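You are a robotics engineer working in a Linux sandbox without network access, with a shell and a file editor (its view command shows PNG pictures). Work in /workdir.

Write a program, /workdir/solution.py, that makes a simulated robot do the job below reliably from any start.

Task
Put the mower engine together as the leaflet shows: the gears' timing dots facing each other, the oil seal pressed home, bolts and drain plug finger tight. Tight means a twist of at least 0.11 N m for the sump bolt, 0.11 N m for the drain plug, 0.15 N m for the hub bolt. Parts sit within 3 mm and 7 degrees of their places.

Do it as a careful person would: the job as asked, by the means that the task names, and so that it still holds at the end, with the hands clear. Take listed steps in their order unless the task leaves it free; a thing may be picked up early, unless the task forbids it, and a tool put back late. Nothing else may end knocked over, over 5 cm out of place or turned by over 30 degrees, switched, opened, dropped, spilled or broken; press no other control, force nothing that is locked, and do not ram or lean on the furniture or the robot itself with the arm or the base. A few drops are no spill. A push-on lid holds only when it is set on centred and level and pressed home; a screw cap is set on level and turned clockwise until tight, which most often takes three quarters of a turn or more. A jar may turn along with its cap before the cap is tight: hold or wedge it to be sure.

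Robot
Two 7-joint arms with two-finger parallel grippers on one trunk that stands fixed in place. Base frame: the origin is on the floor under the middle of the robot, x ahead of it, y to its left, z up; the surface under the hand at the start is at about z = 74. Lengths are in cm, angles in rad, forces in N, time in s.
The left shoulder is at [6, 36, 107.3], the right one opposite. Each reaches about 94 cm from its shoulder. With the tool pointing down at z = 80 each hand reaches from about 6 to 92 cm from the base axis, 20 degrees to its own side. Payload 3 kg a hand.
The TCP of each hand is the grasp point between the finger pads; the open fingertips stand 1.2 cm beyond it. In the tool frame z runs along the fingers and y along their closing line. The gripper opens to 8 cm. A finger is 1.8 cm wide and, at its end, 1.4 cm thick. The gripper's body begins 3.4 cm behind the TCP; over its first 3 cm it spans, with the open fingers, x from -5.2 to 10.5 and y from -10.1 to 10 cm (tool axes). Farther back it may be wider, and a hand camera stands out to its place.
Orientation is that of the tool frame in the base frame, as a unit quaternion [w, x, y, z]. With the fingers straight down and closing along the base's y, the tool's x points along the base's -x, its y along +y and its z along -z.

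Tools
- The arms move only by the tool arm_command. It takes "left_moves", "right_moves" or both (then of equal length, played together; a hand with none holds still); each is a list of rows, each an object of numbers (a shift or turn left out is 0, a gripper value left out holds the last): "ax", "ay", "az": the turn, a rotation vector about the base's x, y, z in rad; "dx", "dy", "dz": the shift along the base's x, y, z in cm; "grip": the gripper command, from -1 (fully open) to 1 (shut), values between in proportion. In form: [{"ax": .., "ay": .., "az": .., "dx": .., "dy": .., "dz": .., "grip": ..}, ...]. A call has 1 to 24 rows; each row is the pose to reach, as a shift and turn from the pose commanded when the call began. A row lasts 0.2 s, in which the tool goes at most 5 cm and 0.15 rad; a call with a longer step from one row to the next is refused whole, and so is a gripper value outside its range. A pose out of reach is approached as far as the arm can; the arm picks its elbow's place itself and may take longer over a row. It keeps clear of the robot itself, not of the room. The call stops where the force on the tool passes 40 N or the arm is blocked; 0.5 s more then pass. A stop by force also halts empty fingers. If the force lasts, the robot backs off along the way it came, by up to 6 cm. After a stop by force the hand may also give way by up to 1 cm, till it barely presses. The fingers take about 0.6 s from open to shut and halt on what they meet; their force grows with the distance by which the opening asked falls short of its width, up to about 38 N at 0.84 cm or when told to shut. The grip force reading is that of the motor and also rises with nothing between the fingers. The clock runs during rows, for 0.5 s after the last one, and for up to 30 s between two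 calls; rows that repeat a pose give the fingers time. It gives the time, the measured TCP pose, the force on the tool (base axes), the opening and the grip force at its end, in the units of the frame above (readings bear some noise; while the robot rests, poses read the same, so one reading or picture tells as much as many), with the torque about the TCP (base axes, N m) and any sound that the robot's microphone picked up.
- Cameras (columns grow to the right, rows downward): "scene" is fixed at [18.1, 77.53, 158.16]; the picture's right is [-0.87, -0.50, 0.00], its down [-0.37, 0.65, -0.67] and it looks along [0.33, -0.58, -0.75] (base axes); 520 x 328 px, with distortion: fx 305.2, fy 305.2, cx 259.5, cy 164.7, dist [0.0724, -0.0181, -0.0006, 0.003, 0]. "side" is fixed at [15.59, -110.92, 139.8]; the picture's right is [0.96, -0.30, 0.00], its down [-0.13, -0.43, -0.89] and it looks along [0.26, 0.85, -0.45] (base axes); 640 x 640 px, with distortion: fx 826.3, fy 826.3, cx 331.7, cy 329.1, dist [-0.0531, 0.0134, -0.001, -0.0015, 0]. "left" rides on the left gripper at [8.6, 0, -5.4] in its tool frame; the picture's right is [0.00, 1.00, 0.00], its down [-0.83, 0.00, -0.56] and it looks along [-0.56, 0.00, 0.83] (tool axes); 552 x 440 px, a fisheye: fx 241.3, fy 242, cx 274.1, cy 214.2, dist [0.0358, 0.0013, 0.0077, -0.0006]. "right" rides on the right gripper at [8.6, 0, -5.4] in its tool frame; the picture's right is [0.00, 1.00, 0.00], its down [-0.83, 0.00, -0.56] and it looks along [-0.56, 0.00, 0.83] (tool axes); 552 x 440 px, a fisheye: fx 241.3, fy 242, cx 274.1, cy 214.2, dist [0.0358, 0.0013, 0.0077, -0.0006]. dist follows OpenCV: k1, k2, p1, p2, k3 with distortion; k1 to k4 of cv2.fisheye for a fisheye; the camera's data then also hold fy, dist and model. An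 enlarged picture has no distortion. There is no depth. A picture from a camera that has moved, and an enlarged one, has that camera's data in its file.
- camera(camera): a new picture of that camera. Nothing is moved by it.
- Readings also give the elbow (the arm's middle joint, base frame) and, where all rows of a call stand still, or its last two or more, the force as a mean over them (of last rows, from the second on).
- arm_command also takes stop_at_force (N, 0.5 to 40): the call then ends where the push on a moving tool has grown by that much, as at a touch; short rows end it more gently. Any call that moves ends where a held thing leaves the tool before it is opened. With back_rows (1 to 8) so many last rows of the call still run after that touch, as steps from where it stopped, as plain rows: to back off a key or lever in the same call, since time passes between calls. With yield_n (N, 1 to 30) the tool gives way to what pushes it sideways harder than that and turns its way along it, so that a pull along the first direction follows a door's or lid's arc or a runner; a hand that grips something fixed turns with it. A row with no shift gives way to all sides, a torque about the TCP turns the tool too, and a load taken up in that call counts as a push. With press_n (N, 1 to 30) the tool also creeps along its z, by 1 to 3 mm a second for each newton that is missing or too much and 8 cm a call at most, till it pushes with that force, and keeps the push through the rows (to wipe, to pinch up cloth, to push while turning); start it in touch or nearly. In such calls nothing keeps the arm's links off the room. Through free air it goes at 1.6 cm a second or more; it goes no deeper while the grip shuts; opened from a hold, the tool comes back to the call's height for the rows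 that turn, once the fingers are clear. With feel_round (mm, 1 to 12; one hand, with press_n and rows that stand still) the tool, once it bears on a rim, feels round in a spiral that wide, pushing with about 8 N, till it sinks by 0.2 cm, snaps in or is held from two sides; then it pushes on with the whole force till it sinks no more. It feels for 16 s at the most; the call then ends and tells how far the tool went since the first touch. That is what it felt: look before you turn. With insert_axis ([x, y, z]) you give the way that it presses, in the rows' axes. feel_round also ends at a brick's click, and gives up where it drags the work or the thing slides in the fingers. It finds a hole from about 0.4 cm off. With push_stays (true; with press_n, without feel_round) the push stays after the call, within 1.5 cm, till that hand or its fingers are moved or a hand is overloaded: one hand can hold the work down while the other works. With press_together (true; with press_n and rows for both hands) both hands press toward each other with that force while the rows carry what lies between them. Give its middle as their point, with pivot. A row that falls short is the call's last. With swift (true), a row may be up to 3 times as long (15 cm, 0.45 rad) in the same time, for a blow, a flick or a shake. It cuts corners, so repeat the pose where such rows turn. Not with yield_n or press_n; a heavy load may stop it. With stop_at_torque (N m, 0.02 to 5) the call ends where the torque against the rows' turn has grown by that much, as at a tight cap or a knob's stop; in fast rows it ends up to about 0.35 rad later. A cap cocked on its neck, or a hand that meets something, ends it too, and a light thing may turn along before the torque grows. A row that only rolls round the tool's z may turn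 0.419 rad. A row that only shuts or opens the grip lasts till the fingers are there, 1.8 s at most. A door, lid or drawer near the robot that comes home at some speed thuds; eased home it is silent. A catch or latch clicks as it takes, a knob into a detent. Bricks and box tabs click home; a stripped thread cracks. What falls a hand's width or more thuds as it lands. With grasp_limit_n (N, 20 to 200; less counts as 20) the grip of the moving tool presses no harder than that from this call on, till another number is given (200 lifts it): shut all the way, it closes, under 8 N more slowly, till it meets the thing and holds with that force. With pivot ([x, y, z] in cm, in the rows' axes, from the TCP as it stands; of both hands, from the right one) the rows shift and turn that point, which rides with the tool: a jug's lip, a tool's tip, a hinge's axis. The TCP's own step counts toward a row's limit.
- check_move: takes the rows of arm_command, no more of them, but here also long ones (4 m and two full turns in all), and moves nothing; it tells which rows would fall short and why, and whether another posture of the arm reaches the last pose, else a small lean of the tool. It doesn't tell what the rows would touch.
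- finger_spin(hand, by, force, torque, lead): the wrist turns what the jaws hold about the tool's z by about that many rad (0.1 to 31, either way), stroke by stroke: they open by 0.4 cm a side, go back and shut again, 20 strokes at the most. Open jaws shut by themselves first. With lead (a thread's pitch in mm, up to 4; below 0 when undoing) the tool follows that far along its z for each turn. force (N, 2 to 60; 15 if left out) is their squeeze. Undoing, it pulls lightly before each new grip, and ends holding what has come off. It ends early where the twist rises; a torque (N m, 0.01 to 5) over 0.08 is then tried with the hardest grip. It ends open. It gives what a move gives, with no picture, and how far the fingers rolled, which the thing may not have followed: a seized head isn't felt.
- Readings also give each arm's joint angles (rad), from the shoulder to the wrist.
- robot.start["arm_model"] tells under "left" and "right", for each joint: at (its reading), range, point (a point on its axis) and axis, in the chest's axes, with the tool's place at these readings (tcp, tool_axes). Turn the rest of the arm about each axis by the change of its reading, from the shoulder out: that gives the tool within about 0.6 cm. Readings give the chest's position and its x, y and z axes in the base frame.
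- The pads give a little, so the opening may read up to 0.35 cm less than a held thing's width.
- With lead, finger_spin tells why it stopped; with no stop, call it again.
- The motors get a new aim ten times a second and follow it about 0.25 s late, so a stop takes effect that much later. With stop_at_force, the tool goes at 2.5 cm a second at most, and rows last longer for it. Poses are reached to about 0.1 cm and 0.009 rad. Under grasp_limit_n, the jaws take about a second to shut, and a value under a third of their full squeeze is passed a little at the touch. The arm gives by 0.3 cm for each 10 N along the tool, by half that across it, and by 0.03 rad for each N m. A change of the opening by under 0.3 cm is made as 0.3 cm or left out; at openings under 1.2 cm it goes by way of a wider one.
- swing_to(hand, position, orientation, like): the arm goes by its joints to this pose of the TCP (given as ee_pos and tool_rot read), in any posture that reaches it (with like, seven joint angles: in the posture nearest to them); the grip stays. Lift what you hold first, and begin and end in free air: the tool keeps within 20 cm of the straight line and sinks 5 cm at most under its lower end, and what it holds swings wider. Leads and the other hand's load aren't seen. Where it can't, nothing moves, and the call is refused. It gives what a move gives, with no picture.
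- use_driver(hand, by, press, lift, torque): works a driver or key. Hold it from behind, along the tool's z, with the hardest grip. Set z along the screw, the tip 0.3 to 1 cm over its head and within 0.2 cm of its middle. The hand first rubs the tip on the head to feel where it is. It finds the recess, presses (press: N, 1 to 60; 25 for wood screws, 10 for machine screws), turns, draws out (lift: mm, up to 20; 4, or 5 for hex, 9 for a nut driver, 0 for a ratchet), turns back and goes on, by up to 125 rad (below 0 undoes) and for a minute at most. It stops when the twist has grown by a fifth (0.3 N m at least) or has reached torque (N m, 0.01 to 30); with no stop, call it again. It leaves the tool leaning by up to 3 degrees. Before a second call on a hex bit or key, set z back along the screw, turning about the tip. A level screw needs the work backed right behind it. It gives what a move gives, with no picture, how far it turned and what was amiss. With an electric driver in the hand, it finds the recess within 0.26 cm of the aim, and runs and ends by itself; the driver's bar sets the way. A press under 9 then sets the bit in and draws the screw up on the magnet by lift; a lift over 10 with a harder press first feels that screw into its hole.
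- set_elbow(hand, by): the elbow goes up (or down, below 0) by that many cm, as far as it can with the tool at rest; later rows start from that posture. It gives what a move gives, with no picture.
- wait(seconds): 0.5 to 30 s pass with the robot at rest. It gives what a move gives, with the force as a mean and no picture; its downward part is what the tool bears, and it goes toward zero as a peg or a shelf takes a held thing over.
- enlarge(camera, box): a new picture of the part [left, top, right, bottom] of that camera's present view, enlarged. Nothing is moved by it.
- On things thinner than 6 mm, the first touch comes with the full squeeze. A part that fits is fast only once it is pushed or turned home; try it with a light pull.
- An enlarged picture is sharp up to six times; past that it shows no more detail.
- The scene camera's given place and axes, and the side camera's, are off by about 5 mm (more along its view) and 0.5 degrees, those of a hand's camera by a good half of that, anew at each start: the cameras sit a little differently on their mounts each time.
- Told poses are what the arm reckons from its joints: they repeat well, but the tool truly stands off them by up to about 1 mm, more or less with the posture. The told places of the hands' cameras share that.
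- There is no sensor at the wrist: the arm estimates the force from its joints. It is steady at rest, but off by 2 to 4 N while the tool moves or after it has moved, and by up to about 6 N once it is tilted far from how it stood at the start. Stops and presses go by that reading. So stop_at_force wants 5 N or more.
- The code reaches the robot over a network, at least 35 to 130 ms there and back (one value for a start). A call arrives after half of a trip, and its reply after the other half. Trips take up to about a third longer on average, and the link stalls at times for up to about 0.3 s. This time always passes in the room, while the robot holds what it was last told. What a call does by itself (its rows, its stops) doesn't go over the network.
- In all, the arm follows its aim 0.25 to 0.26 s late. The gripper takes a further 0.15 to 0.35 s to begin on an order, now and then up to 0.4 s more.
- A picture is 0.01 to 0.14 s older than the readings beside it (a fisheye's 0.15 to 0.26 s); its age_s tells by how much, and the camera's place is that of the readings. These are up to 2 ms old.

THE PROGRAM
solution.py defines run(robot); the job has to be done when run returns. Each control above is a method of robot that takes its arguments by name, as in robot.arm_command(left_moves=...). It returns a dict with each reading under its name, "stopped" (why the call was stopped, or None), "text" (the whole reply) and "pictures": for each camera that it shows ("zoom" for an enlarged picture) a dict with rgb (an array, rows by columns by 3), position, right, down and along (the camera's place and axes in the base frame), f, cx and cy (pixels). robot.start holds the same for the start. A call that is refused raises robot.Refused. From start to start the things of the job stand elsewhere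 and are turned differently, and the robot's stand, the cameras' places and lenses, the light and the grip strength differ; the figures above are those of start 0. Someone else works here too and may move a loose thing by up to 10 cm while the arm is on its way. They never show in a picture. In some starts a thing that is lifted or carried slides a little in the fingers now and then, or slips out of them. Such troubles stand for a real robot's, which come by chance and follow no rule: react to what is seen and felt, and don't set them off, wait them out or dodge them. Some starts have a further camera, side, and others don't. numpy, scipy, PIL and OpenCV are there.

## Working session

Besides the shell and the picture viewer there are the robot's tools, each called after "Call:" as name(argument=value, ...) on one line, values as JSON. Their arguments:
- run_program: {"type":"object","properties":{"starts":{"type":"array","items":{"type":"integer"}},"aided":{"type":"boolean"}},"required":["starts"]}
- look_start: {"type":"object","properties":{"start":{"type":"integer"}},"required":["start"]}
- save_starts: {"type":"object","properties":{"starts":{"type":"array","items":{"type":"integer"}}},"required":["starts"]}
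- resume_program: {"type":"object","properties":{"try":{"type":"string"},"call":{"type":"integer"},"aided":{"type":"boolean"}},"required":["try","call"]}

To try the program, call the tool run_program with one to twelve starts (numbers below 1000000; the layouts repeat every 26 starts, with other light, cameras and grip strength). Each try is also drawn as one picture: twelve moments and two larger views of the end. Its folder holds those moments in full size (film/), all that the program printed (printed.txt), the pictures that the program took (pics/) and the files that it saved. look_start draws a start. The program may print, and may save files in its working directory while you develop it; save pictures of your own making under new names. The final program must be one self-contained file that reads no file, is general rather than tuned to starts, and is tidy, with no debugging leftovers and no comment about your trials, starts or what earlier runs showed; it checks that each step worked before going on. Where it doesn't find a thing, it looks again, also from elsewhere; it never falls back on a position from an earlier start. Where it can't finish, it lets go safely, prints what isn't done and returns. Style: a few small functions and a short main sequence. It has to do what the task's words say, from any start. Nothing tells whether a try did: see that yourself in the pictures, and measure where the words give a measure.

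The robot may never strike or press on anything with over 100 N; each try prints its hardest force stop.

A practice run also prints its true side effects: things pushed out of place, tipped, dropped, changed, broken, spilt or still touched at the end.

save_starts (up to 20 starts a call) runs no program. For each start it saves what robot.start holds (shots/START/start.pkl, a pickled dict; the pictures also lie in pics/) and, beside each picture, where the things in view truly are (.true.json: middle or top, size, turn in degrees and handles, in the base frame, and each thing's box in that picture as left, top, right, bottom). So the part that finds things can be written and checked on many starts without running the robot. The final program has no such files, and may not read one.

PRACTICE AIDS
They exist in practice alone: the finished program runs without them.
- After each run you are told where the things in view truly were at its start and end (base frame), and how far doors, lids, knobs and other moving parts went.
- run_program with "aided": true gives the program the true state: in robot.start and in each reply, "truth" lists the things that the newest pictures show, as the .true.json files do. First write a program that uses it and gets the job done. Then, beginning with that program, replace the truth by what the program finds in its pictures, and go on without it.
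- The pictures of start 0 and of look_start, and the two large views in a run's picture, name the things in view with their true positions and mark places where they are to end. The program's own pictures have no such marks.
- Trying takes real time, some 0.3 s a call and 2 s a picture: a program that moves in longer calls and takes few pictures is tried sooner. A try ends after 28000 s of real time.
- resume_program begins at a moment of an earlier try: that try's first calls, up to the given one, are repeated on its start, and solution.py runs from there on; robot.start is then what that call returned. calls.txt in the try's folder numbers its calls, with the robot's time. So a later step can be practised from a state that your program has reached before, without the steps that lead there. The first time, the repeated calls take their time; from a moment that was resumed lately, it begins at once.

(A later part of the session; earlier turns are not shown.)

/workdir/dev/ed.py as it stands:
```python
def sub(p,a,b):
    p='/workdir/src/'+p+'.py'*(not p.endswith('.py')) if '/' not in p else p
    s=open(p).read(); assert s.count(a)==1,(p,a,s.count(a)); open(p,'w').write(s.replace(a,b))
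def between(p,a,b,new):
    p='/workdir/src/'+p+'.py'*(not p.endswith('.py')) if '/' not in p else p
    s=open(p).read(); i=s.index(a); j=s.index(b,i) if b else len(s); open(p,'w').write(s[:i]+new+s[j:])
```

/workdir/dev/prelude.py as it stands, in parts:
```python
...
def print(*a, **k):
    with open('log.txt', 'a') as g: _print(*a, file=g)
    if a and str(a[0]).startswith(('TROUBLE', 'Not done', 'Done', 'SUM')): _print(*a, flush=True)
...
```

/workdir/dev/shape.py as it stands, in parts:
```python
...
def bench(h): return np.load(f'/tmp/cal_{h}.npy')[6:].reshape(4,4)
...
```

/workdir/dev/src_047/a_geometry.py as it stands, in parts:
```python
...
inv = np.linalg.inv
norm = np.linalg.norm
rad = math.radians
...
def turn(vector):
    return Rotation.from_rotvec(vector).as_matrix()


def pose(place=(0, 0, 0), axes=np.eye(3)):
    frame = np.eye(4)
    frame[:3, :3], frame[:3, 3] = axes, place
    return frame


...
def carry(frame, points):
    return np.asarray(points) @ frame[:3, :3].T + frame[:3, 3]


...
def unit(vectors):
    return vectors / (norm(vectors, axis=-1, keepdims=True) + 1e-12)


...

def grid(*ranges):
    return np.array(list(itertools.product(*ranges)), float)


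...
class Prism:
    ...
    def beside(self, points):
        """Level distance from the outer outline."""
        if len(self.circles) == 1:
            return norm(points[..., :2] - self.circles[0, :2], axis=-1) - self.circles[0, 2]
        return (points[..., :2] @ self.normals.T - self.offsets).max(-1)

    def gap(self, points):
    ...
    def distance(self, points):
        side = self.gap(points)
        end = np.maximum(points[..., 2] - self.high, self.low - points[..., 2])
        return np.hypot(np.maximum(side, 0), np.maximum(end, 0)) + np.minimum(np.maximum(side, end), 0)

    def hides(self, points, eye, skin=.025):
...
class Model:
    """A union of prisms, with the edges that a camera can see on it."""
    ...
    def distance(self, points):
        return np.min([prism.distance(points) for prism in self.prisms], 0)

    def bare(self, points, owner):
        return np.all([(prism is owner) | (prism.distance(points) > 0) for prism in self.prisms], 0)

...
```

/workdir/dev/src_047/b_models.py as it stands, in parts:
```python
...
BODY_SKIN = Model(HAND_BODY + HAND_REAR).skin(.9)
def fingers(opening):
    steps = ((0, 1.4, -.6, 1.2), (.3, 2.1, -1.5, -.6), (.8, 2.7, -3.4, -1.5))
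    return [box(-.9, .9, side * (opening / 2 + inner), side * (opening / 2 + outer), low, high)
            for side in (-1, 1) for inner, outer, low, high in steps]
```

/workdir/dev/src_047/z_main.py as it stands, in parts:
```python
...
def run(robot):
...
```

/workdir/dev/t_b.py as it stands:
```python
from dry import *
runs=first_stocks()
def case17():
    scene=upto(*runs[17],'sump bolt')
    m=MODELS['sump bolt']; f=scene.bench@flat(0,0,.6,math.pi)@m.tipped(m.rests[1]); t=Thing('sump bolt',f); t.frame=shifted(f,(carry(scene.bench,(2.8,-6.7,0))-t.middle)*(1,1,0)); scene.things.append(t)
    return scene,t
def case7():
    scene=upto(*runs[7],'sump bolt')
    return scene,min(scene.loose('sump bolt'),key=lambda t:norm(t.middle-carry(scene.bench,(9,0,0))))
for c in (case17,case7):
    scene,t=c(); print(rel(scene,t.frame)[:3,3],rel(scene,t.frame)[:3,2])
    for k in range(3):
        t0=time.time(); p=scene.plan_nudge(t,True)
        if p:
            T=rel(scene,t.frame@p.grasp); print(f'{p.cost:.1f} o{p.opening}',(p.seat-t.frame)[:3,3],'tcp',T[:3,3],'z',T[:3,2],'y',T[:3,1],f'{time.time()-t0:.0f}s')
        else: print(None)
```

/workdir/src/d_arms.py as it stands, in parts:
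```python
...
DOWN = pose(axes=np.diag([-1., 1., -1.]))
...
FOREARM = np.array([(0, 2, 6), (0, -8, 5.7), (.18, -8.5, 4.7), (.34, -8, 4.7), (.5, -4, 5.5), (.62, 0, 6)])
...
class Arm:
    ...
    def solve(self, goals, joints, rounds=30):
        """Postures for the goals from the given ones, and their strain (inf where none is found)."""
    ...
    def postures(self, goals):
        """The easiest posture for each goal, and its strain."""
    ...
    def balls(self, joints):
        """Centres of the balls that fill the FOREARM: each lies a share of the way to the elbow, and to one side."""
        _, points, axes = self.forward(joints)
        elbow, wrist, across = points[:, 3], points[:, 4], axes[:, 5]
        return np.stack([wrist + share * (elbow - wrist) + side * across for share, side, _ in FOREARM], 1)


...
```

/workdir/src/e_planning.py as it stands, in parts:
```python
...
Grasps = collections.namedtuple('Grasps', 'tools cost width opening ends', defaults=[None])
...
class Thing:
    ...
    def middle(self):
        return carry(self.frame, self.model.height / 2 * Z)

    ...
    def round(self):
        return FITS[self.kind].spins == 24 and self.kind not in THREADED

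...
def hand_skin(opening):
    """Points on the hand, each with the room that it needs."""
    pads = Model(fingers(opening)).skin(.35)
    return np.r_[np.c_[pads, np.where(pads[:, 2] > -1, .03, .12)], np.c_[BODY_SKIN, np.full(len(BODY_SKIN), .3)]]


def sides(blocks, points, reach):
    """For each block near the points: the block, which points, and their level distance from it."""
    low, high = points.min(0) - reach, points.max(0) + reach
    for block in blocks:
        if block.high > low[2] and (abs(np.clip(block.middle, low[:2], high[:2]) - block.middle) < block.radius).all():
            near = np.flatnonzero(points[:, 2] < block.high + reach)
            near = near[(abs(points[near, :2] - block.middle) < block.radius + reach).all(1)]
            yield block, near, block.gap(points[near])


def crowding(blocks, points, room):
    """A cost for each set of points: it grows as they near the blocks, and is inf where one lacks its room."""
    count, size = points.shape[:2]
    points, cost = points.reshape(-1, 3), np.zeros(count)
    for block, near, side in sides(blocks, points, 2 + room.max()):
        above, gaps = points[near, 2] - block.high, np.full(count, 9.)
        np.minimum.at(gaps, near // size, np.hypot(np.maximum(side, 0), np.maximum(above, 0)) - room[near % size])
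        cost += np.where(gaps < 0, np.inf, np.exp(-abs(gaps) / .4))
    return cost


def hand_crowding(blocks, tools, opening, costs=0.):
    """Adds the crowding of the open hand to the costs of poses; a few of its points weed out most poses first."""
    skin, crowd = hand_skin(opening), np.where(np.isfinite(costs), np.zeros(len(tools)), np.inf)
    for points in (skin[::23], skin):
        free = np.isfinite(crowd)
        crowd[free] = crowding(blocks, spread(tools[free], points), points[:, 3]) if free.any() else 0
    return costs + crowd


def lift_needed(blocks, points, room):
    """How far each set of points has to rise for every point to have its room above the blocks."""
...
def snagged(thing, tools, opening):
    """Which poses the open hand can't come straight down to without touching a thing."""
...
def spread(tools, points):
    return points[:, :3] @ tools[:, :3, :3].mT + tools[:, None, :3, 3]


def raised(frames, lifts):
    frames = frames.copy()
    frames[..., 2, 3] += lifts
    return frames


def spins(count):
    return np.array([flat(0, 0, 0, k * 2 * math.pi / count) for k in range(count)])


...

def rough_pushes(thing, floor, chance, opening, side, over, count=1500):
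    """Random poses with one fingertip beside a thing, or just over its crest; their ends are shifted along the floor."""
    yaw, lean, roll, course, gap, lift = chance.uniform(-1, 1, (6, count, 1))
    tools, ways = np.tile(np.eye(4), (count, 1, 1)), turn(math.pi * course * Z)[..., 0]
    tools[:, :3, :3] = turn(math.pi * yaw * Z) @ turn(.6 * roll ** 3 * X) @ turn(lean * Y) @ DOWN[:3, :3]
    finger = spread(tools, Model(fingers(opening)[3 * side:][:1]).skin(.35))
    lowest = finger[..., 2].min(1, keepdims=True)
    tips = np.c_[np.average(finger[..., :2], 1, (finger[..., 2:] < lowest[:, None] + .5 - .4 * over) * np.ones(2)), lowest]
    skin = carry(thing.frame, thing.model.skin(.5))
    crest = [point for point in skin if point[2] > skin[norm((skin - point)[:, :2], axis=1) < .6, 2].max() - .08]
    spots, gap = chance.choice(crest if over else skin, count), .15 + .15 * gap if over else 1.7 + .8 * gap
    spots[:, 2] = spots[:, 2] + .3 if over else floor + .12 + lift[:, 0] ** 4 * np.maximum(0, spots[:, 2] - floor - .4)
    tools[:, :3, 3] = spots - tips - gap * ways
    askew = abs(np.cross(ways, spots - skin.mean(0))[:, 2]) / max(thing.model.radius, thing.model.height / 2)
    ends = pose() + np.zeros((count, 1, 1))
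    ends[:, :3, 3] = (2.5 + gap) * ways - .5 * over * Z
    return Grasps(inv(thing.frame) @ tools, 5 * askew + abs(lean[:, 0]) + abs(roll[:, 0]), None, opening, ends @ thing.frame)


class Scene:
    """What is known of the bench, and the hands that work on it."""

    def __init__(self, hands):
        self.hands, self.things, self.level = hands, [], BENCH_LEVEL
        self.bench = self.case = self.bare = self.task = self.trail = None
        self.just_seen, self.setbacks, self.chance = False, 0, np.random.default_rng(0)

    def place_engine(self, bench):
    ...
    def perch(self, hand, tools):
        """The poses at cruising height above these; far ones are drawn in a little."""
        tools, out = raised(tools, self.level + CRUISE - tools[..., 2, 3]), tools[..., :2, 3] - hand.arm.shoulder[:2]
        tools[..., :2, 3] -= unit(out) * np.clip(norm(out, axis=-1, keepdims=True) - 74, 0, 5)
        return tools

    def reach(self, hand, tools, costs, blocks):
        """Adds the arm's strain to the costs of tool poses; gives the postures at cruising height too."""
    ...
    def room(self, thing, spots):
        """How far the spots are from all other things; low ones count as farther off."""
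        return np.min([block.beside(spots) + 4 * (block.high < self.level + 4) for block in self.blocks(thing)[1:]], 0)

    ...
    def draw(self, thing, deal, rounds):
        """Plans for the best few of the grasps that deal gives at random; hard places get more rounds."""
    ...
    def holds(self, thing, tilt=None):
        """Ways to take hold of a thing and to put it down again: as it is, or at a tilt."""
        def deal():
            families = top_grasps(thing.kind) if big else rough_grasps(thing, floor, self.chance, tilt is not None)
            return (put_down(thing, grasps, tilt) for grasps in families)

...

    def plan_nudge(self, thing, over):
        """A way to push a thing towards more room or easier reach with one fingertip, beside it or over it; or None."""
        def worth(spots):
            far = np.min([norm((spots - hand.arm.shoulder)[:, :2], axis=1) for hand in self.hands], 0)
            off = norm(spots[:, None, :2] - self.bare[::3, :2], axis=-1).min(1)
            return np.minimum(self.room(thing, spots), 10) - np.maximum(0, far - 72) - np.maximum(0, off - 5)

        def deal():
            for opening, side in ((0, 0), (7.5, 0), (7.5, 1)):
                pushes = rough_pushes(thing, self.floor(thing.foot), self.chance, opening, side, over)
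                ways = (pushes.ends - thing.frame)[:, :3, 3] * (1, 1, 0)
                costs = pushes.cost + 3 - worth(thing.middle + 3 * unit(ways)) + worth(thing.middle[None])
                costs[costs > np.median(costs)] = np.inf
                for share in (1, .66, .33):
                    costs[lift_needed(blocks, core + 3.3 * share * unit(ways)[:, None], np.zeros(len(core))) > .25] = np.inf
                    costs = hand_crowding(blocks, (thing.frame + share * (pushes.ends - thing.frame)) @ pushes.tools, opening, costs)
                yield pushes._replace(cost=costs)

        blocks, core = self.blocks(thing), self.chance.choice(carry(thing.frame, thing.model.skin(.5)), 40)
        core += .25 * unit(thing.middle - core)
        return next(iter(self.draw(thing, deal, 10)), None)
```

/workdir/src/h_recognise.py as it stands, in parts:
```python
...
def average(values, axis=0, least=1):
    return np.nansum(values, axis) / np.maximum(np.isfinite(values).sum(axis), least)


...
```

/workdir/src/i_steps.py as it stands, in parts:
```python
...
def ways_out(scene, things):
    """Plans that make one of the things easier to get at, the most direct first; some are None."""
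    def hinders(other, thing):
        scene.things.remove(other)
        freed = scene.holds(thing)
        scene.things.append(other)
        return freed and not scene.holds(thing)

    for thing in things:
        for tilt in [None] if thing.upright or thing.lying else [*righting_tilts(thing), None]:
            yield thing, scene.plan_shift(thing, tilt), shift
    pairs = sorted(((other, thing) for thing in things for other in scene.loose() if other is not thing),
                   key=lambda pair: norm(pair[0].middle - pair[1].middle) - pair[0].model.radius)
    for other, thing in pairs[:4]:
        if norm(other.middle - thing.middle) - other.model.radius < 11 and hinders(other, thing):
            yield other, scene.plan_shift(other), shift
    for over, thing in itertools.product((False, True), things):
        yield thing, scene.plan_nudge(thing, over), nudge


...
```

View /tmp/m.png

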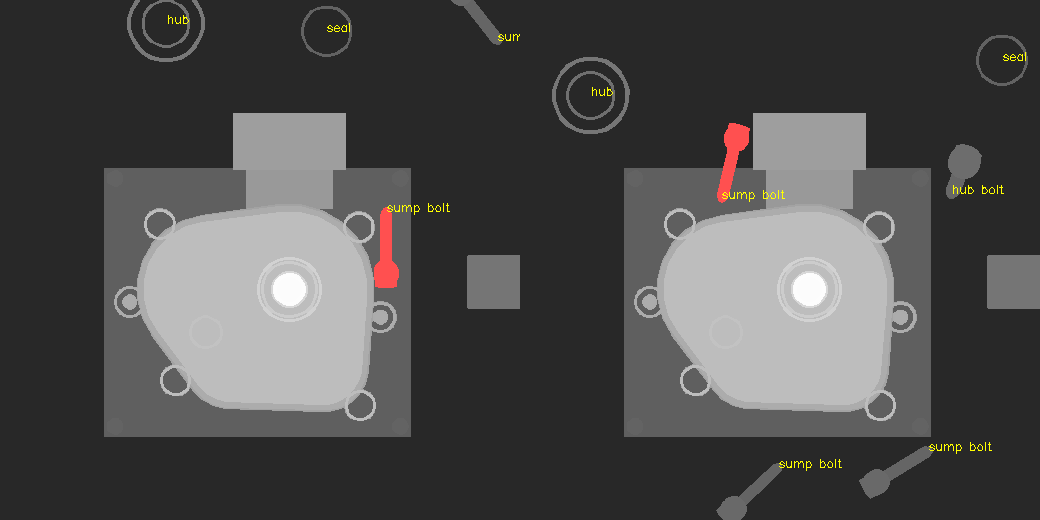

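```bash
cd /workdir; dev/e <<'EOF'
from ed import *
between('e_planning','def crowding(','def hand_crowding(','''def crowding(blocks, points, room, steep=np.inf):
    """A cost for each set of points: it grows as they near the blocks, and steeply where one lacks its room."""
    count, size = points.shape[:2]
    points, cost = points.reshape(-1, 3), np.zeros(count)
    for block, near, side in sides(blocks, points, 2 + room.max()):
        gaps = np.full(count, 9.)
        np.minimum.at(gaps, near // size, corner_distance(side, points[near, 2] - block.high) - room[near % size])
        cost += np.where(gaps < 0, 1 + steep * (abs(gaps) + .1), np.exp(-abs(gaps) / .4))
    return cost


''')
sub('a_geometry','''        side = self.gap(points)
        end = np.maximum(points[..., 2] - self.high, self.low - points[..., 2])
        return np.hypot(np.maximum(side, 0), np.maximum(end, 0)) + np.minimum(np.maximum(side, end), 0)
''','''        return corner_distance(self.gap(points), np.maximum(points[..., 2] - self.high, self.low - points[..., 2]))
''')
sub('a_geometry','''def grid(*ranges):''','''def corner_distance(side, end):
    """The distance from a solid, given that from its side and that from its end; below 0 inside."""
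    return np.hypot(np.maximum(side, 0), np.maximum(end, 0)) + np.minimum(np.maximum(side, end), 0)


def grid(*ranges):''')
between('e_planning','def rough_pushes(','class Scene','''def rough_pushes(thing, floor, opening, side, over, draws):
    """Poses with one fingertip beside a thing or just over its crest, by seven numbers each; they end pushed along."""
    yaw, lean, roll, course, gap, lift, along = draws.T[..., None]
    tools, ways = np.tile(np.eye(4), (len(draws), 1, 1)), turn(math.pi * course * Z)[..., 0]
    tools[:, :3, :3] = turn(math.pi * yaw * Z) @ turn(.7 * roll * X) @ turn(1.15 * lean * Y) @ DOWN[:3, :3]
    finger = spread(tools, Model(fingers(opening)[3 * side:][:1]).skin(.35))
    lowest = finger[..., 2].min(1, keepdims=True)
    tips = np.c_[np.average(finger[..., :2], 1, (finger[..., 2:] < lowest[:, None] + .5 - .4 * over) * np.ones(2)), lowest]
    skin = thing.model.skin(max(.5, thing.model.radius / 8))
    skin = carry(thing.frame, skin[skin[:, 2].argsort()])
    spots = skin[((norm(skin[:, None, :2] - skin[:, :2], axis=-1) < .6) * (skin[:, 2] - skin[:, 2:])).max(1) < (.08 if over else 99)]
    spots, gap = spots[((along[:, 0] + 1) / 2 * len(spots)).astype(int)], .15 + .15 * gap if over else 1.5 + gap
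    spots[:, 2] = spots[:, 2] + .3 if over else floor + .12 + lift[:, 0] ** 4 * np.maximum(0, spots[:, 2] - floor - .4)
    tools[:, :3, 3] = spots - tips - gap * ways
    askew = abs(np.cross(ways, spots - skin.mean(0))[:, 2]) / max(thing.model.radius, thing.model.height / 2)
    ends, tools = pose() + np.zeros((len(draws), 1, 1)), inv(thing.frame) @ tools
    ends[:, :3, 3] = (2.5 + gap) * ways - .5 * over * Z
    grazing = np.maximum(0, .15 - thing.model.distance(spread(tools, hand_skin(opening)[::5])).min(1))
    return Grasps(tools, 5 * askew + abs(lean[:, 0]) + abs(roll[:, 0]) + 20 * grazing, None, opening, ends @ thing.frame)


def bred(cost_of, chance, size, count=300):
    """Rows of size numbers between -1 and 1, bred from random ones for low cost."""
    draws = chance.uniform(-1, 1, (2 * count, size))
    for step in np.geomspace(.25, .04, 8):
        best = draws[cost_of(draws).argsort()[:count // 6]]
        draws = (np.r_[best, best.repeat(5, 0) + chance.normal(0, step, (5 * len(best), size))] + 1) % 2 - 1
    return draws


''')
between('e_planning','        def deal():\n            for opening, side in',None,'''        def pushes(opening, side, draws, steep=10, coarse=7):
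            grasps, skin = rough_pushes(thing, floor, opening, side, over, draws), hand_skin(opening)[::coarse]
            moves = grasps.ends - thing.frame
            ways = 3 * unit(moves[:, :3, 3] * (1, 1, 0))
            costs = grasps.cost + 3 - worth(thing.middle + ways) + worth(thing.middle[None])
            for share in (0, .5, 1):
                costs += crowding(blocks, spread((thing.frame + share * moves) @ grasps.tools, skin), skin[:, 3], steep) / 3
                costs += 3 * np.minimum(lift_needed(blocks, core + (.3 + .7 * share) * ways[:, None], np.zeros(len(core))), 1)
            return grasps._replace(cost=costs)

        def deal():
            for finger in ((0, 0), (7.5, 0), (7.5, 1)):
                yield pushes(*finger, bred(lambda draws: pushes(*finger, draws).cost, self.chance, 7), np.inf, 1)

        blocks, floor = self.blocks(thing), self.floor(thing.foot)
        core = self.chance.choice(carry(thing.frame, thing.model.skin(.5)), 40)
        core += .25 * unit(thing.middle - core)
        return next(iter(self.draw(thing, deal, 4)), None)
''')
EOF
cat > dev/t_b3.py <<'EOF'
exec(open('/workdir/dev/t_b.py').read().split('for c in')[0])
print(len(hand_skin(0)))
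for c in (case17,case7):
    scene,t=c(); print(rel(scene,t.frame)[:3,3],rel(scene,t.frame)[:3,2])
    for over in (False,False,True,True):
        t0=time.time(); p=scene.plan_nudge(t,over)
        if p:
            T=rel(scene,t.frame@p.grasp); print(over,f'{p.cost:.1f} o{p.opening}',(p.seat-t.frame)[:3,3],'tcp',T[:3,3],'z',T[:3,2],'y',T[:3,1],f'{time.time()-t0:.0f}s')
        else: print(None,f'{time.time()-t0:.0f}s')
EOF
dev/r dev/t_b3.py
```

```text
Still running in the background as job /tmp/bash_jobs.1000/4762778e8dac (pid 7538).
```

```bash
J=/tmp/bash_jobs.1000/4762778e8dac; cat $J/stdout $J/stderr; cat $J/rc 2>/dev/null; ps aux --sort=-%cpu | head -4 | cut -c1-160; free -m
```

```text
USER       PID %CPU %MEM    VSZ   RSS TTY      STAT START   TIME COMMAND
root      5735  0.4  0.0      0     0 ?        I    Jan02   0:56 [kdamond.0]
               total        used        free      shared  buff/cache   available
Mem:            3984         520        3466          13         244        3464
Swap:              0           0           0
```

```bash
cd /workdir; kill -- -$(cat /tmp/bash_jobs.1000/4762778e8dac/pid); cat dev/r; cat > dev/t_b4.py <<'EOF'
exec(open('/workdir/dev/t_b.py').read().split('for c in')[0])
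import cProfile,pstats
print(len(hand_skin(0)),flush=True)
scene,t=case17()
scene.draw=lambda thing,deal,n:[next(deal())]
cProfile.run('scene.plan_nudge(t,True)','/tmp/prof'); pstats.Stats('/tmp/prof').sort_stats('cumtime').print_stats(14)
EOF
timeout 200 dev/r dev/t_b4.py | cut -c1-150
```

```text
#!/bin/sh
PYTHONPATH=$PYTHONPATH:/workdir/dev exec python3 "$@"
3730
Sun Jan  3 00:56:11 2027    /tmp/prof

         624438 function calls (624429 primitive calls) in 17.781 seconds

   Ordered by: cumulative time
   List reduced from 186 to 14 due to restriction <14>

   ncalls  tottime  percall  cumtime  percall filename:lineno(function)
        1    0.000    0.000   17.781   17.781 {built-in method builtins.exec}
        1    0.000    0.000   17.781   17.781 <string>:1(<module>)
        1    0.000    0.000   17.781   17.781 /workdir/src/e_planning.py:451(plan_nudge)
     15/6    0.000    0.000   17.756    2.959 {built-in method builtins.next}
        1    0.000    0.000   17.755   17.755 /workdir/dev/t_b4.py:5(<lambda>)
        2    0.000    0.000   17.755    8.877 /workdir/src/e_planning.py:468(deal)
        9    0.007    0.001   17.753    1.973 /workdir/src/e_planning.py:458(pushes)
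       27    0.228    0.008   16.690    0.618 /workdir/src/e_planning.py:104(crowding)
     2913    7.127    0.002   16.336    0.006 /workdir/src/e_planning.py:94(sides)
        1    0.001    0.001   10.346   10.346 /workdir/src/e_planning.py:275(bred)
        8    0.000    0.000   10.345    1.293 /workdir/src/e_planning.py:470(<lambda>)
    30421    8.199    0.000    8.199    0.000 {method 'reduce' of 'numpy.ufunc' objects}
     8880    0.006    0.000    5.756    0.001 {method 'all' of 'numpy.ndarray' objects}
```

```bash
cd /workdir; dev/e <<'EOF'
from ed import *
between('e_planning','    low, high = points.min(0) - reach','def crowding(','''    order = points[:, 2].argsort()
    x, y, z = points[order].T.copy()
    for block in blocks:
        near = np.flatnonzero(abs(x[:z.searchsorted(block.high + reach)] - block.middle[0]) < block.radius + reach)
        near = order[near[abs(y[near] - block.middle[1]) < block.radius + reach]]
        if len(near):
            yield block, near, block.gap(points[near])


''')
sub('a_geometry','''            return norm(points[..., :2] - self.circles[0, :2], axis=-1) - self.circles[0, 2]
        return (points[..., :2] @ self.normals.T - self.offsets).max(-1)
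''','''            return np.hypot(points[..., 0] - self.circles[0, 0], points[..., 1] - self.circles[0, 1]) - self.circles[0, 2]
        return (self.normals @ points[..., :2].reshape(-1, 2).T - self.offsets[:, None]).max(0).reshape(points.shape[:-1])
''')
sub('e_planning',"hand_skin(opening)[::5])).min(1))","hand_skin(opening)[:-len(BODY_SKIN):7])).min(1))")
between('e_planning','        def pushes(opening, side, draws','        blocks, floor = self.blocks(thing), self.floor(thing.foot)\n        core','''        def pushes(opening, side, draws):
            grasps, skin = rough_pushes(thing, floor, opening, side, over, draws), hand_skin(opening)[::23]
            moves = grasps.ends - thing.frame
            ways = 3 * unit(moves[:, :3, 3] * (1, 1, 0))
            costs = grasps.cost + 3 - worth(thing.middle + ways) + worth(thing.middle[None])
            for share in (0, 1):
                costs += crowding(blocks, spread((thing.frame + share * moves) @ grasps.tools, skin), skin[:, 3] + .2, 10) / 3
                costs += 3 * np.minimum(lift_needed(blocks, core + (.4 + .6 * share) * ways[:, None], np.zeros(len(core))), 1)
            return grasps._replace(cost=costs)

        def deal():
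            for opening, side in ((0, 0), (7.5, 0), (7.5, 1)):
                grasps = pushes(opening, side, bred(lambda draws: pushes(opening, side, draws).cost, self.chance, 7))
                costs = np.where(grasps.cost < np.percentile(grasps.cost, 40), grasps.cost, np.inf)
                for frames in (grasps.ends, (grasps.ends + thing.frame) / 2):
                    costs = hand_crowding(blocks, frames @ grasps.tools, opening, costs)
                yield grasps._replace(cost=costs)

''')
EOF
OMP_NUM_THREADS=1 timeout 200 dev/r dev/t_b4.py | cut -c1-150 | head -24
```

```text
3730
Sun Jan  3 01:02:22 2027    /tmp/prof

         555299 function calls (555290 primitive calls) in 1.181 seconds

   Ordered by: cumulative time
   List reduced from 211 to 14 due to restriction <14>

   ncalls  tottime  percall  cumtime  percall filename:lineno(function)
        1    0.000    0.000    1.181    1.181 {built-in method builtins.exec}
        1    0.000    0.000    1.181    1.181 <string>:1(<module>)
        1    0.000    0.000    1.181    1.181 /workdir/src/e_planning.py:452(plan_nudge)
     15/6    0.000    0.000    1.153    0.192 {built-in method builtins.next}
        1    0.000    0.000    1.152    1.152 /workdir/dev/t_b4.py:5(<lambda>)
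        2    0.000    0.000    1.152    0.576 /workdir/src/e_planning.py:469(deal)
        9    0.004    0.000    0.983    0.109 /workdir/src/e_planning.py:459(pushes)
        1    0.001    0.001    0.901    0.901 /workdir/src/e_planning.py:276(bred)
        8    0.000    0.000    0.899    0.112 /workdir/src/e_planning.py:471(<lambda>)
       22    0.057    0.003    0.599    0.027 /workdir/src/e_planning.py:105(crowding)
     1756    0.258    0.000    0.545    0.000 /workdir/src/e_planning.py:94(sides)
       18    0.009    0.001    0.344    0.019 /workdir/src/e_planning.py:454(worth)
     2706    0.021    0.000    0.321    0.000 /workdir/src/e_planning.py:68(blocks)
       18    0.007    0.000    0.320    0.018 /workdir/src/e_planning.py:403(room)
```

```bash
cd /workdir; printf '#!/bin/sh\nOMP_NUM_THREADS=1 OPENBLAS_NUM_THREADS=1 PYTHONUNBUFFERED=1 PYTHONPATH=$PYTHONPATH:/workdir/dev exec timeout ${T:-500} python3 "$@"\n' > dev/r; T=300 dev/r dev/t_b3.py
```

```text
3730
[ 5.378 -6.7    0.959] [-0.994  0.     0.113]
False 18.5 o7.5 [-3.583 -2.561  0.   ] tcp [ 3.364 -8.214  4.014] z [-0.597  0.512 -0.618] y [ 0.796  0.475 -0.375] 11s
False 18.0 o7.5 [-3.774 -1.784  0.   ] tcp [ 3.47  -8.455  4.393] z [-0.635  0.499 -0.59 ] y [ 0.772  0.44  -0.46 ] 11s
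True 8.3 o7.5 [-0.104 -2.525 -0.5  ] tcp [-0.754 -9.062  5.208] z [-0.573  0.605 -0.553] y [ 0.819  0.434 -0.375] 12s
True 8.1 o7.5 [-0.11  -2.508 -0.5  ] tcp [ 6.62  -6.487  3.337] z [-0.127  0.749 -0.65 ] y [ 0.99   0.138 -0.034] 11s
[6.305 6.06  1.131] [ 0.969 -0.239 -0.058]
None 11s
None 11s
None 14s
None 13s
```

```bash
cd /workdir; dev/e <<'EOF'
from ed import *
between('e_planning','    def plan_nudge(',None,'''    def worth(self, thing, spots):
        """How good the spots are for a thing: roomy, within easy reach and near to the bare bench top."""
        far = np.min([norm((spots - hand.arm.shoulder)[:, :2], axis=1) for hand in self.hands], 0)
        off = norm(spots[:, None, :2] - self.bare[::3, :2], axis=-1).min(1)
        return np.minimum(self.room(thing, spots), 10) - np.maximum(0, far - 72) - np.maximum(0, off - 5)

    def plan_nudge(self, thing):
        """A way to move a thing a little towards a better spot with one fingertip, beside it or on it; or None."""
        def pushes(way, draws):
            grasps = rough_pushes(thing, floor, *way, draws)
            moves, skin = grasps.ends - thing.frame, hand_skin(grasps.opening)[::23]
            costs = grasps.cost + course_costs[((draws[:, 3] + 1) * 18).astype(int)]
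            for share in (0, 1):
                costs += crowding(blocks, spread((thing.frame + share * moves) @ grasps.tools, skin), skin[:, 3] + .2, 10) / 3
            return grasps._replace(cost=costs + 8 * np.maximum(0, -(thing.frame @ grasps.tools)[:, 0, 2] - .1))

        def deal():
            for way in itertools.product(((0, 0), (7.5, 0), (7.5, 1)), (False, True)):
                grasps = pushes(way, bred(lambda draws: pushes(way, draws).cost, self.chance, 7))
                costs = np.where(grasps.cost < np.percentile(grasps.cost, 40), grasps.cost, np.inf)
                for frames in (grasps.ends, (grasps.ends + thing.frame) / 2):
                    costs = hand_crowding(blocks, frames @ grasps.tools, grasps.opening, costs)
                yield grasps._replace(cost=costs)

        blocks, floor, ways = self.blocks(thing), self.floor(thing.foot), -3 * spins(72)[1::2, :3, 0]
        core = carry(thing.frame, thing.model.skin(.5))
        core += .25 * unit(thing.middle - core)
        course_costs = 3 - self.worth(thing, thing.middle + ways) + self.worth(thing, thing.middle[None])
        for share in (.33, .66, 1):
            course_costs += 3 * np.minimum(lift_needed(blocks, core + share * ways[:, None], np.zeros(len(core))), 1)
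        return next(iter(self.draw(thing, deal, 3)), None)
''')
sub('e_planning','def rough_pushes(thing, floor, opening, side, over, draws):','def rough_pushes(thing, floor, finger, over, draws):')
sub('e_planning','''    yaw, lean, roll, course, gap, lift, along = draws.T[..., None]
''','''    (opening, side), (yaw, lean, roll, course, gap, lift, along) = finger, draws.T[..., None]
''')
sub('e_planning','''    finger = spread(tools, Model(fingers(opening)[3 * side:][:1]).skin(.35))
    lowest = finger[..., 2].min(1, keepdims=True)
    tips = np.c_[np.average(finger[..., :2], 1, (finger[..., 2:] < lowest''','''    pad = spread(tools, Model(fingers(opening)[3 * side:][:1]).skin(.35))
    lowest = pad[..., 2].min(1, keepdims=True)
    tips = np.c_[np.average(pad[..., :2], 1, (pad[..., 2:] < lowest''')
sub('e_planning','''    return Grasps(tools, 5 * askew + abs(lean[:, 0]) + abs(roll[:, 0]) + 20 * grazing, None, opening, ends @ thing.frame)''',
'''    costs = 5 * askew + abs(lean[:, 0]) + abs(roll[:, 0]) + 20 * grazing + 2.5 * over
    return Grasps(tools, costs, None, opening, ends @ thing.frame)''')
sub('i_steps','''    for over, thing in itertools.product((False, True), things):
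        yield thing, scene.plan_nudge(thing, over), nudge
''','''    for thing in things:
        yield thing, scene.plan_nudge(thing), nudge
''')
EOF
sed -i 's/for over in (False,False,True,True)/for over in range(3)/; s/plan_nudge(t,over)/plan_nudge(t)/' dev/t_b3.py; T=400 dev/r dev/t_b3.py
```

```text
3730
[ 5.378 -6.7    0.959] [-0.994  0.     0.113]
0 11.6 o7.5 [-0.08  -2.507 -0.5  ] tcp [ 7.141 -6.505  3.712] z [-0.055  0.746 -0.664] y [0.99  0.125 0.058] 11s
1 12.1 o7.5 [ 0.732 -2.448 -0.5  ] tcp [ 7.1   -6.975  3.334] z [-0.032  0.775 -0.632] y [ 0.999  0.027 -0.017] 11s
2 10.6 o7.5 [-0.008 -2.506 -0.5  ] tcp [ 6.705 -6.579  3.511] z [-0.094  0.778 -0.621] y [0.991 0.13  0.012] 11s
[6.305 6.06  1.131] [ 0.969 -0.239 -0.058]
None 14s
None 13s
None 14s
```

```bash
cd /workdir; cat > dev/t_b5.py <<'EOF'
exec(open('/workdir/dev/t_b.py').read().split('for c in')[0])
scene,t=case7(); print(scene.bench[:3,3])
def draw(thing,deal,n):
    blocks=scene.blocks(t)
    for g in deal():
        ok=np.isfinite(g.cost); tools=t.frame@g.tools; a=np.isfinite(hand_crowding(blocks,tools,g.opening)); b=~snagged(t,tools,g.opening)
        k=np.argmin(np.where(a&b,g.cost,np.inf)); T=rel(scene,tools[k])
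        print(g.opening,ok.sum(),a.sum(),b.sum(),(ok&a&b).sum(),f'{g.cost[k]:.1f}',T[:3,3],T[:3,2],T[:3,1],(g.ends[k]-t.frame)[:3,3],[scene.reach(h,tools,np.where(a&b,g.cost,np.inf),blocks)[0].min().round(1) for h in scene.hands])
    return []
scene.draw=draw; scene.plan_nudge(t)
blocks=scene.blocks(t); head=carry(t.frame,(0,0,4.7))
for lean in (20,30,40,50):
  for yaw in (-120,-105,-90,75,90,105):
    R=turn(rad(yaw)*Z)@turn(rad(lean)*(-1 if yaw<0 else 1)*Y)@DOWN[:3,:3]
    if R[1,2]>0: R=turn(rad(yaw)*Z)@turn(-rad(lean)*(-1 if yaw<0 else 1)*Y)@DOWN[:3,:3]
    sgn=np.sign(R[0,1]); T=pose(head+1.0*Z+.9*math.sin(rad(lean))*Z-1.2*R[:,2]+4.45*sgn*R[:,1],R)
    pts=carry(T,hand_skin(7.5)[:,:3]); worst=min(((b.distance(pts).min(),round(b.high-74,1)) for b in blocks))
    print(lean,yaw,R[:,2],np.round(worst,2),[scene.reach(h,T[None],np.zeros(1),blocks)[0].round(1) for h in scene.hands])
EOF
dev/r dev/t_b5.py
```

```text
[68.008 -7.254 73.966]
0 1 0 179 0 inf [10.856  3.274  2.221] [-0.329 -0.254 -0.91 ] [ 0.456 -0.886  0.083] [0.    3.944 0.   ] [np.float64(inf), np.float64(inf)]
0 0 0 294 0 inf [9.02  5.463 3.063] [-0.237 -0.564 -0.791] [-0.677  0.68  -0.282] [ 0.734  2.621 -0.5  ] [np.float64(inf), np.float64(inf)]
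7.5 6 1 149 0 inf [12.129  0.04   2.949] [-0.256 -0.29  -0.922] [ 0.478 -0.867  0.14 ] [0.858 3.829 0.   ] [np.float64(inf), np.float64(inf)]
7.5 28 0 300 0 10.8 [11.852  2.158  5.358] [-0.117 -0.631 -0.767] [ 0.567 -0.676  0.47 ] [-0.656  2.608 -0.5  ] [np.float64(inf), np.float64(inf)]
7.5 5 0 144 0 10.6 [12.023  1.472  3.51 ] [-0.373 -0.593 -0.713] [-0.689  0.692 -0.214] [0.29  3.733 0.   ] [np.float64(inf), np.float64(inf)]
7.5 75 6 300 2 9.4 [11.328  2.656  5.56 ] [-0.18  -0.699 -0.692] [-0.566  0.649 -0.508] [ 0.308  2.569 -0.5  ] [np.float64(inf), np.float64(inf)]
20 -120 [-0.171 -0.296 -0.94 ] [-0.04  7.6 ] [array([inf]), array([inf])]
20 -105 [-0.089 -0.33  -0.94 ] [0.04 7.6 ] [array([inf]), array([inf])]
20 -90 [ 0.    -0.342 -0.94 ] [-0.29  8.1 ] [array([inf]), array([inf])]
20 75 [-0.089 -0.33  -0.94 ] [0.04 7.6 ] [array([inf]), array([inf])]
20 90 [-0.    -0.342 -0.94 ] [-0.29  8.1 ] [array([inf]), array([inf])]
20 105 [ 0.089 -0.33  -0.94 ] [-0.39  8.1 ] [array([inf]), array([inf])]
30 -120 [-0.25  -0.433 -0.866] [0.01 7.6 ] [array([inf]), array([inf])]
30 -105 [-0.129 -0.483 -0.866] [0.1 7.6] [array([inf]), array([inf])]
30 -90 [ 0.    -0.5   -0.866] [-0.61  3.1 ] [array([inf]), array([inf])]
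30 75 [-0.129 -0.483 -0.866] [0.1 7.6] [array([inf]), array([inf])]
30 90 [-0.    -0.5   -0.866] [-0.29  8.1 ] [array([inf]), array([inf])]
30 105 [ 0.129 -0.483 -0.866] [-0.39  8.1 ] [array([1.4]), array([inf])]
40 -120 [-0.321 -0.557 -0.766] [ 0.03 -0.  ] [array([inf]), array([inf])]
40 -105 [-0.166 -0.621 -0.766] [ 0.03 -0.  ] [array([inf]), array([inf])]
40 -90 [ 0.    -0.643 -0.766] [-1.02  3.  ] [array([inf]), array([inf])]
40 75 [-0.166 -0.621 -0.766] [0.19 7.6 ] [array([inf]), array([inf])]
40 90 [-0.    -0.643 -0.766] [-0.29  8.1 ] [array([inf]), array([inf])]
40 105 [ 0.166 -0.621 -0.766] [-0.39  8.1 ] [array([0.4]), array([inf])]
50 -120 [-0.383 -0.663 -0.643] [-1.94 -0.  ] [array([inf]), array([inf])]
50 -105 [-0.198 -0.74  -0.643] [-1.94 -0.  ] [array([inf]), array([inf])]
50 -90 [ 0.    -0.766 -0.643] [-1.94 -0.  ] [array([inf]), array([inf])]
50 75 [-0.198 -0.74  -0.643] [0.3 7.6] [array([inf]), array([inf])]
50 90 [-0.    -0.766 -0.643] [-0.54  3.1 ] [array([inf]), array([inf])]
50 105 [ 0.198 -0.74  -0.643] [-0.95  3.  ] [array([0.2]), array([inf])]
```

```bash
cd /workdir; cat > dev/t_b6.py <<'EOF'
exec(open('/workdir/dev/t_b.py').read().split('for c in')[0])
scene,t=case7(); blocks=scene.blocks(t); head=carry(t.frame,(0,0,4.7)); h=scene.hands[0]
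for lean in (30,40,50,58):
  for yaw in (75,80,85,90,95):
    R=turn(rad(yaw)*Z)@turn(rad(lean)*Y)@DOWN[:3,:3]
    if R[1,2]>0: R=turn(rad(yaw)*Z)@turn(-rad(lean)*Y)@DOWN[:3,:3]
    sgn=np.sign(R[0,1]); T=pose(head+.4*X+.9*Z+.9*math.sin(rad(lean))*Z-1.2*R[:,2]+4.7*sgn*R[:,1],R)
    pts=carry(T,hand_skin(8)[:,:3]); worst=min(((b.distance(pts).min(),round(b.high-74,1)) for b in blocks))
    low,strain=h.arm.postures(T[None]); half,b=h.arm.solve(raised(T[None],scene.level+14-T[2,3]),low,12); j,a=h.arm.solve(scene.perch(h,T[None]),half,20)
    print(lean,yaw,R[:,2],np.round(worst,2),strain,b,a,crowding([h.arm.other_shoulder,*blocks],h.arm.balls(low),FOREARM[:,2]),low[0])
print(h.arm.range)
EOF
dev/r dev/t_b6.py
```

```text
30 75 [-0.129 -0.483 -0.866] [0.1 7.6] [inf] [inf] [inf] [0.] [ 0.016  1.505  0.925  0.702 -0.464  1.078 -3.548]
30 80 [-0.087 -0.492 -0.866] [0.15 7.6 ] [inf] [inf] [inf] [0.] [ 0.018  1.511  0.937  0.693 -0.478  1.04  -3.548]
30 85 [-0.044 -0.498 -0.866] [0.2 7.6] [inf] [inf] [inf] [0.] [ 0.251  1.628  0.881  0.205 -0.371  1.195 -3.548]
30 90 [-0.    -0.5   -0.866] [0.26 7.6 ] [inf] [inf] [inf] [0.] [ 0.283  1.628  0.824  0.205 -0.331  1.166 -3.548]
30 95 [ 0.044 -0.498 -0.866] [-0.02  8.1 ] [inf] [inf] [inf] [0.] [ 0.28   1.628  0.762  0.205 -0.27   1.096 -3.548]
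40 75 [-0.166 -0.621 -0.766] [0.19 7.6 ] [inf] [inf] [inf] [0.] [ 0.155  1.628  1.088  0.291 -0.4    1.259 -3.548]
40 80 [-0.112 -0.633 -0.766] [0.24 7.6 ] [inf] [inf] [inf] [0.] [ 0.018  1.547  1.014  0.61  -0.327  1.063 -3.548]
40 85 [-0.056 -0.64  -0.766] [0.29 7.6 ] [inf] [inf] [inf] [0.] [ 0.122  1.553  0.917  0.526 -0.259  1.058 -3.548]
40 90 [-0.    -0.643 -0.766] [0.21 3.  ] [inf] [inf] [inf] [0.] [ 0.097  1.596  1.018  0.466 -0.328  1.007 -3.548]
40 95 [ 0.056 -0.64  -0.766] [-0.03  8.1 ] [inf] [inf] [inf] [0.] [ 0.061  1.624  1.126  0.509 -0.474  0.939 -3.548]
50 75 [-0.198 -0.74  -0.643] [-0.12  4.  ] [inf] [inf] [inf] [0.] [-0.079  1.582  1.194  0.676 -0.339  1.115 -3.548]
50 80 [-0.133 -0.754 -0.643] [0.05 4.  ] [inf] [inf] [inf] [0.] [ 0.009  1.59   1.143  0.582 -0.264  1.1   -3.548]
50 85 [-0.067 -0.763 -0.643] [-0.15  3.1 ] [inf] [inf] [inf] [0.] [ 0.05   1.62   1.168  0.482 -0.284  1.059 -3.548]
50 90 [-0.    -0.766 -0.643] [-0.46  3.  ] [inf] [inf] [inf] [0.] [ 0.005  1.628  1.295  0.524 -0.438  0.983 -3.548]
50 95 [ 0.067 -0.763 -0.643] [-0.64  3.1 ] [inf] [inf] [inf] [0.] [-0.014  1.628  1.288  0.574 -0.458  0.893 -3.548]
58 75 [-0.219 -0.819 -0.53 ] [-0.41  6.  ] [inf] [inf] [inf] [0.] [ 0.147  1.628  1.235  0.205 -0.199  1.349 -3.548]
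58 80 [-0.147 -0.835 -0.53 ] [-0.21  4.  ] [inf] [inf] [inf] [0.] [ 0.236  1.628  1.217  0.205 -0.211  1.318 -3.548]
58 85 [-0.074 -0.845 -0.53 ] [-0.63  3.  ] [inf] [inf] [inf] [0.] [ 0.005  1.628  1.333  0.478 -0.295  1.09  -3.548]
58 90 [-0.    -0.848 -0.53 ] [-0.97  3.  ] [inf] [inf] [inf] [0.] [-0.067  1.628  1.375  0.618 -0.365  0.942 -3.548]
58 95 [ 0.074 -0.845 -0.53 ] [-0.86  3.  ] [inf] [inf] [inf] [0.] [-0.053  1.628  1.527  0.589 -0.563  0.911 -3.548]
[[-2.862  2.862]
 [-1.728  1.728]
 [-2.862  2.862]
 [ 0.105  3.037]
 [-2.862  2.862]
 [-0.576  3.124]
 [-3.648  2.077]]
```

```bash
cd /workdir; ls; wc -l src/*.py; ls runs | tail -20
```

```text
dev
pics
runs
shots
solution.py
src
start0
   274 src/a_geometry.py
    81 src/b_models.py
   198 src/c_vision.py
   210 src/d_arms.py
   483 src/e_planning.py
   221 src/f_handling.py
   127 src/g_survey.py
   358 src/h_recognise.py
   313 src/i_steps.py
    38 src/z_main.py
  2303 total
045_start32
045_start33
045_start34
045_start35
045_start36
045_start37
046_start10
046_start11
046_start28
046_start29
046_start30
046_start38
046_start8
047_start13
047_start14
047_start15
047_start16
047_start17
047_start18
047_start19
```

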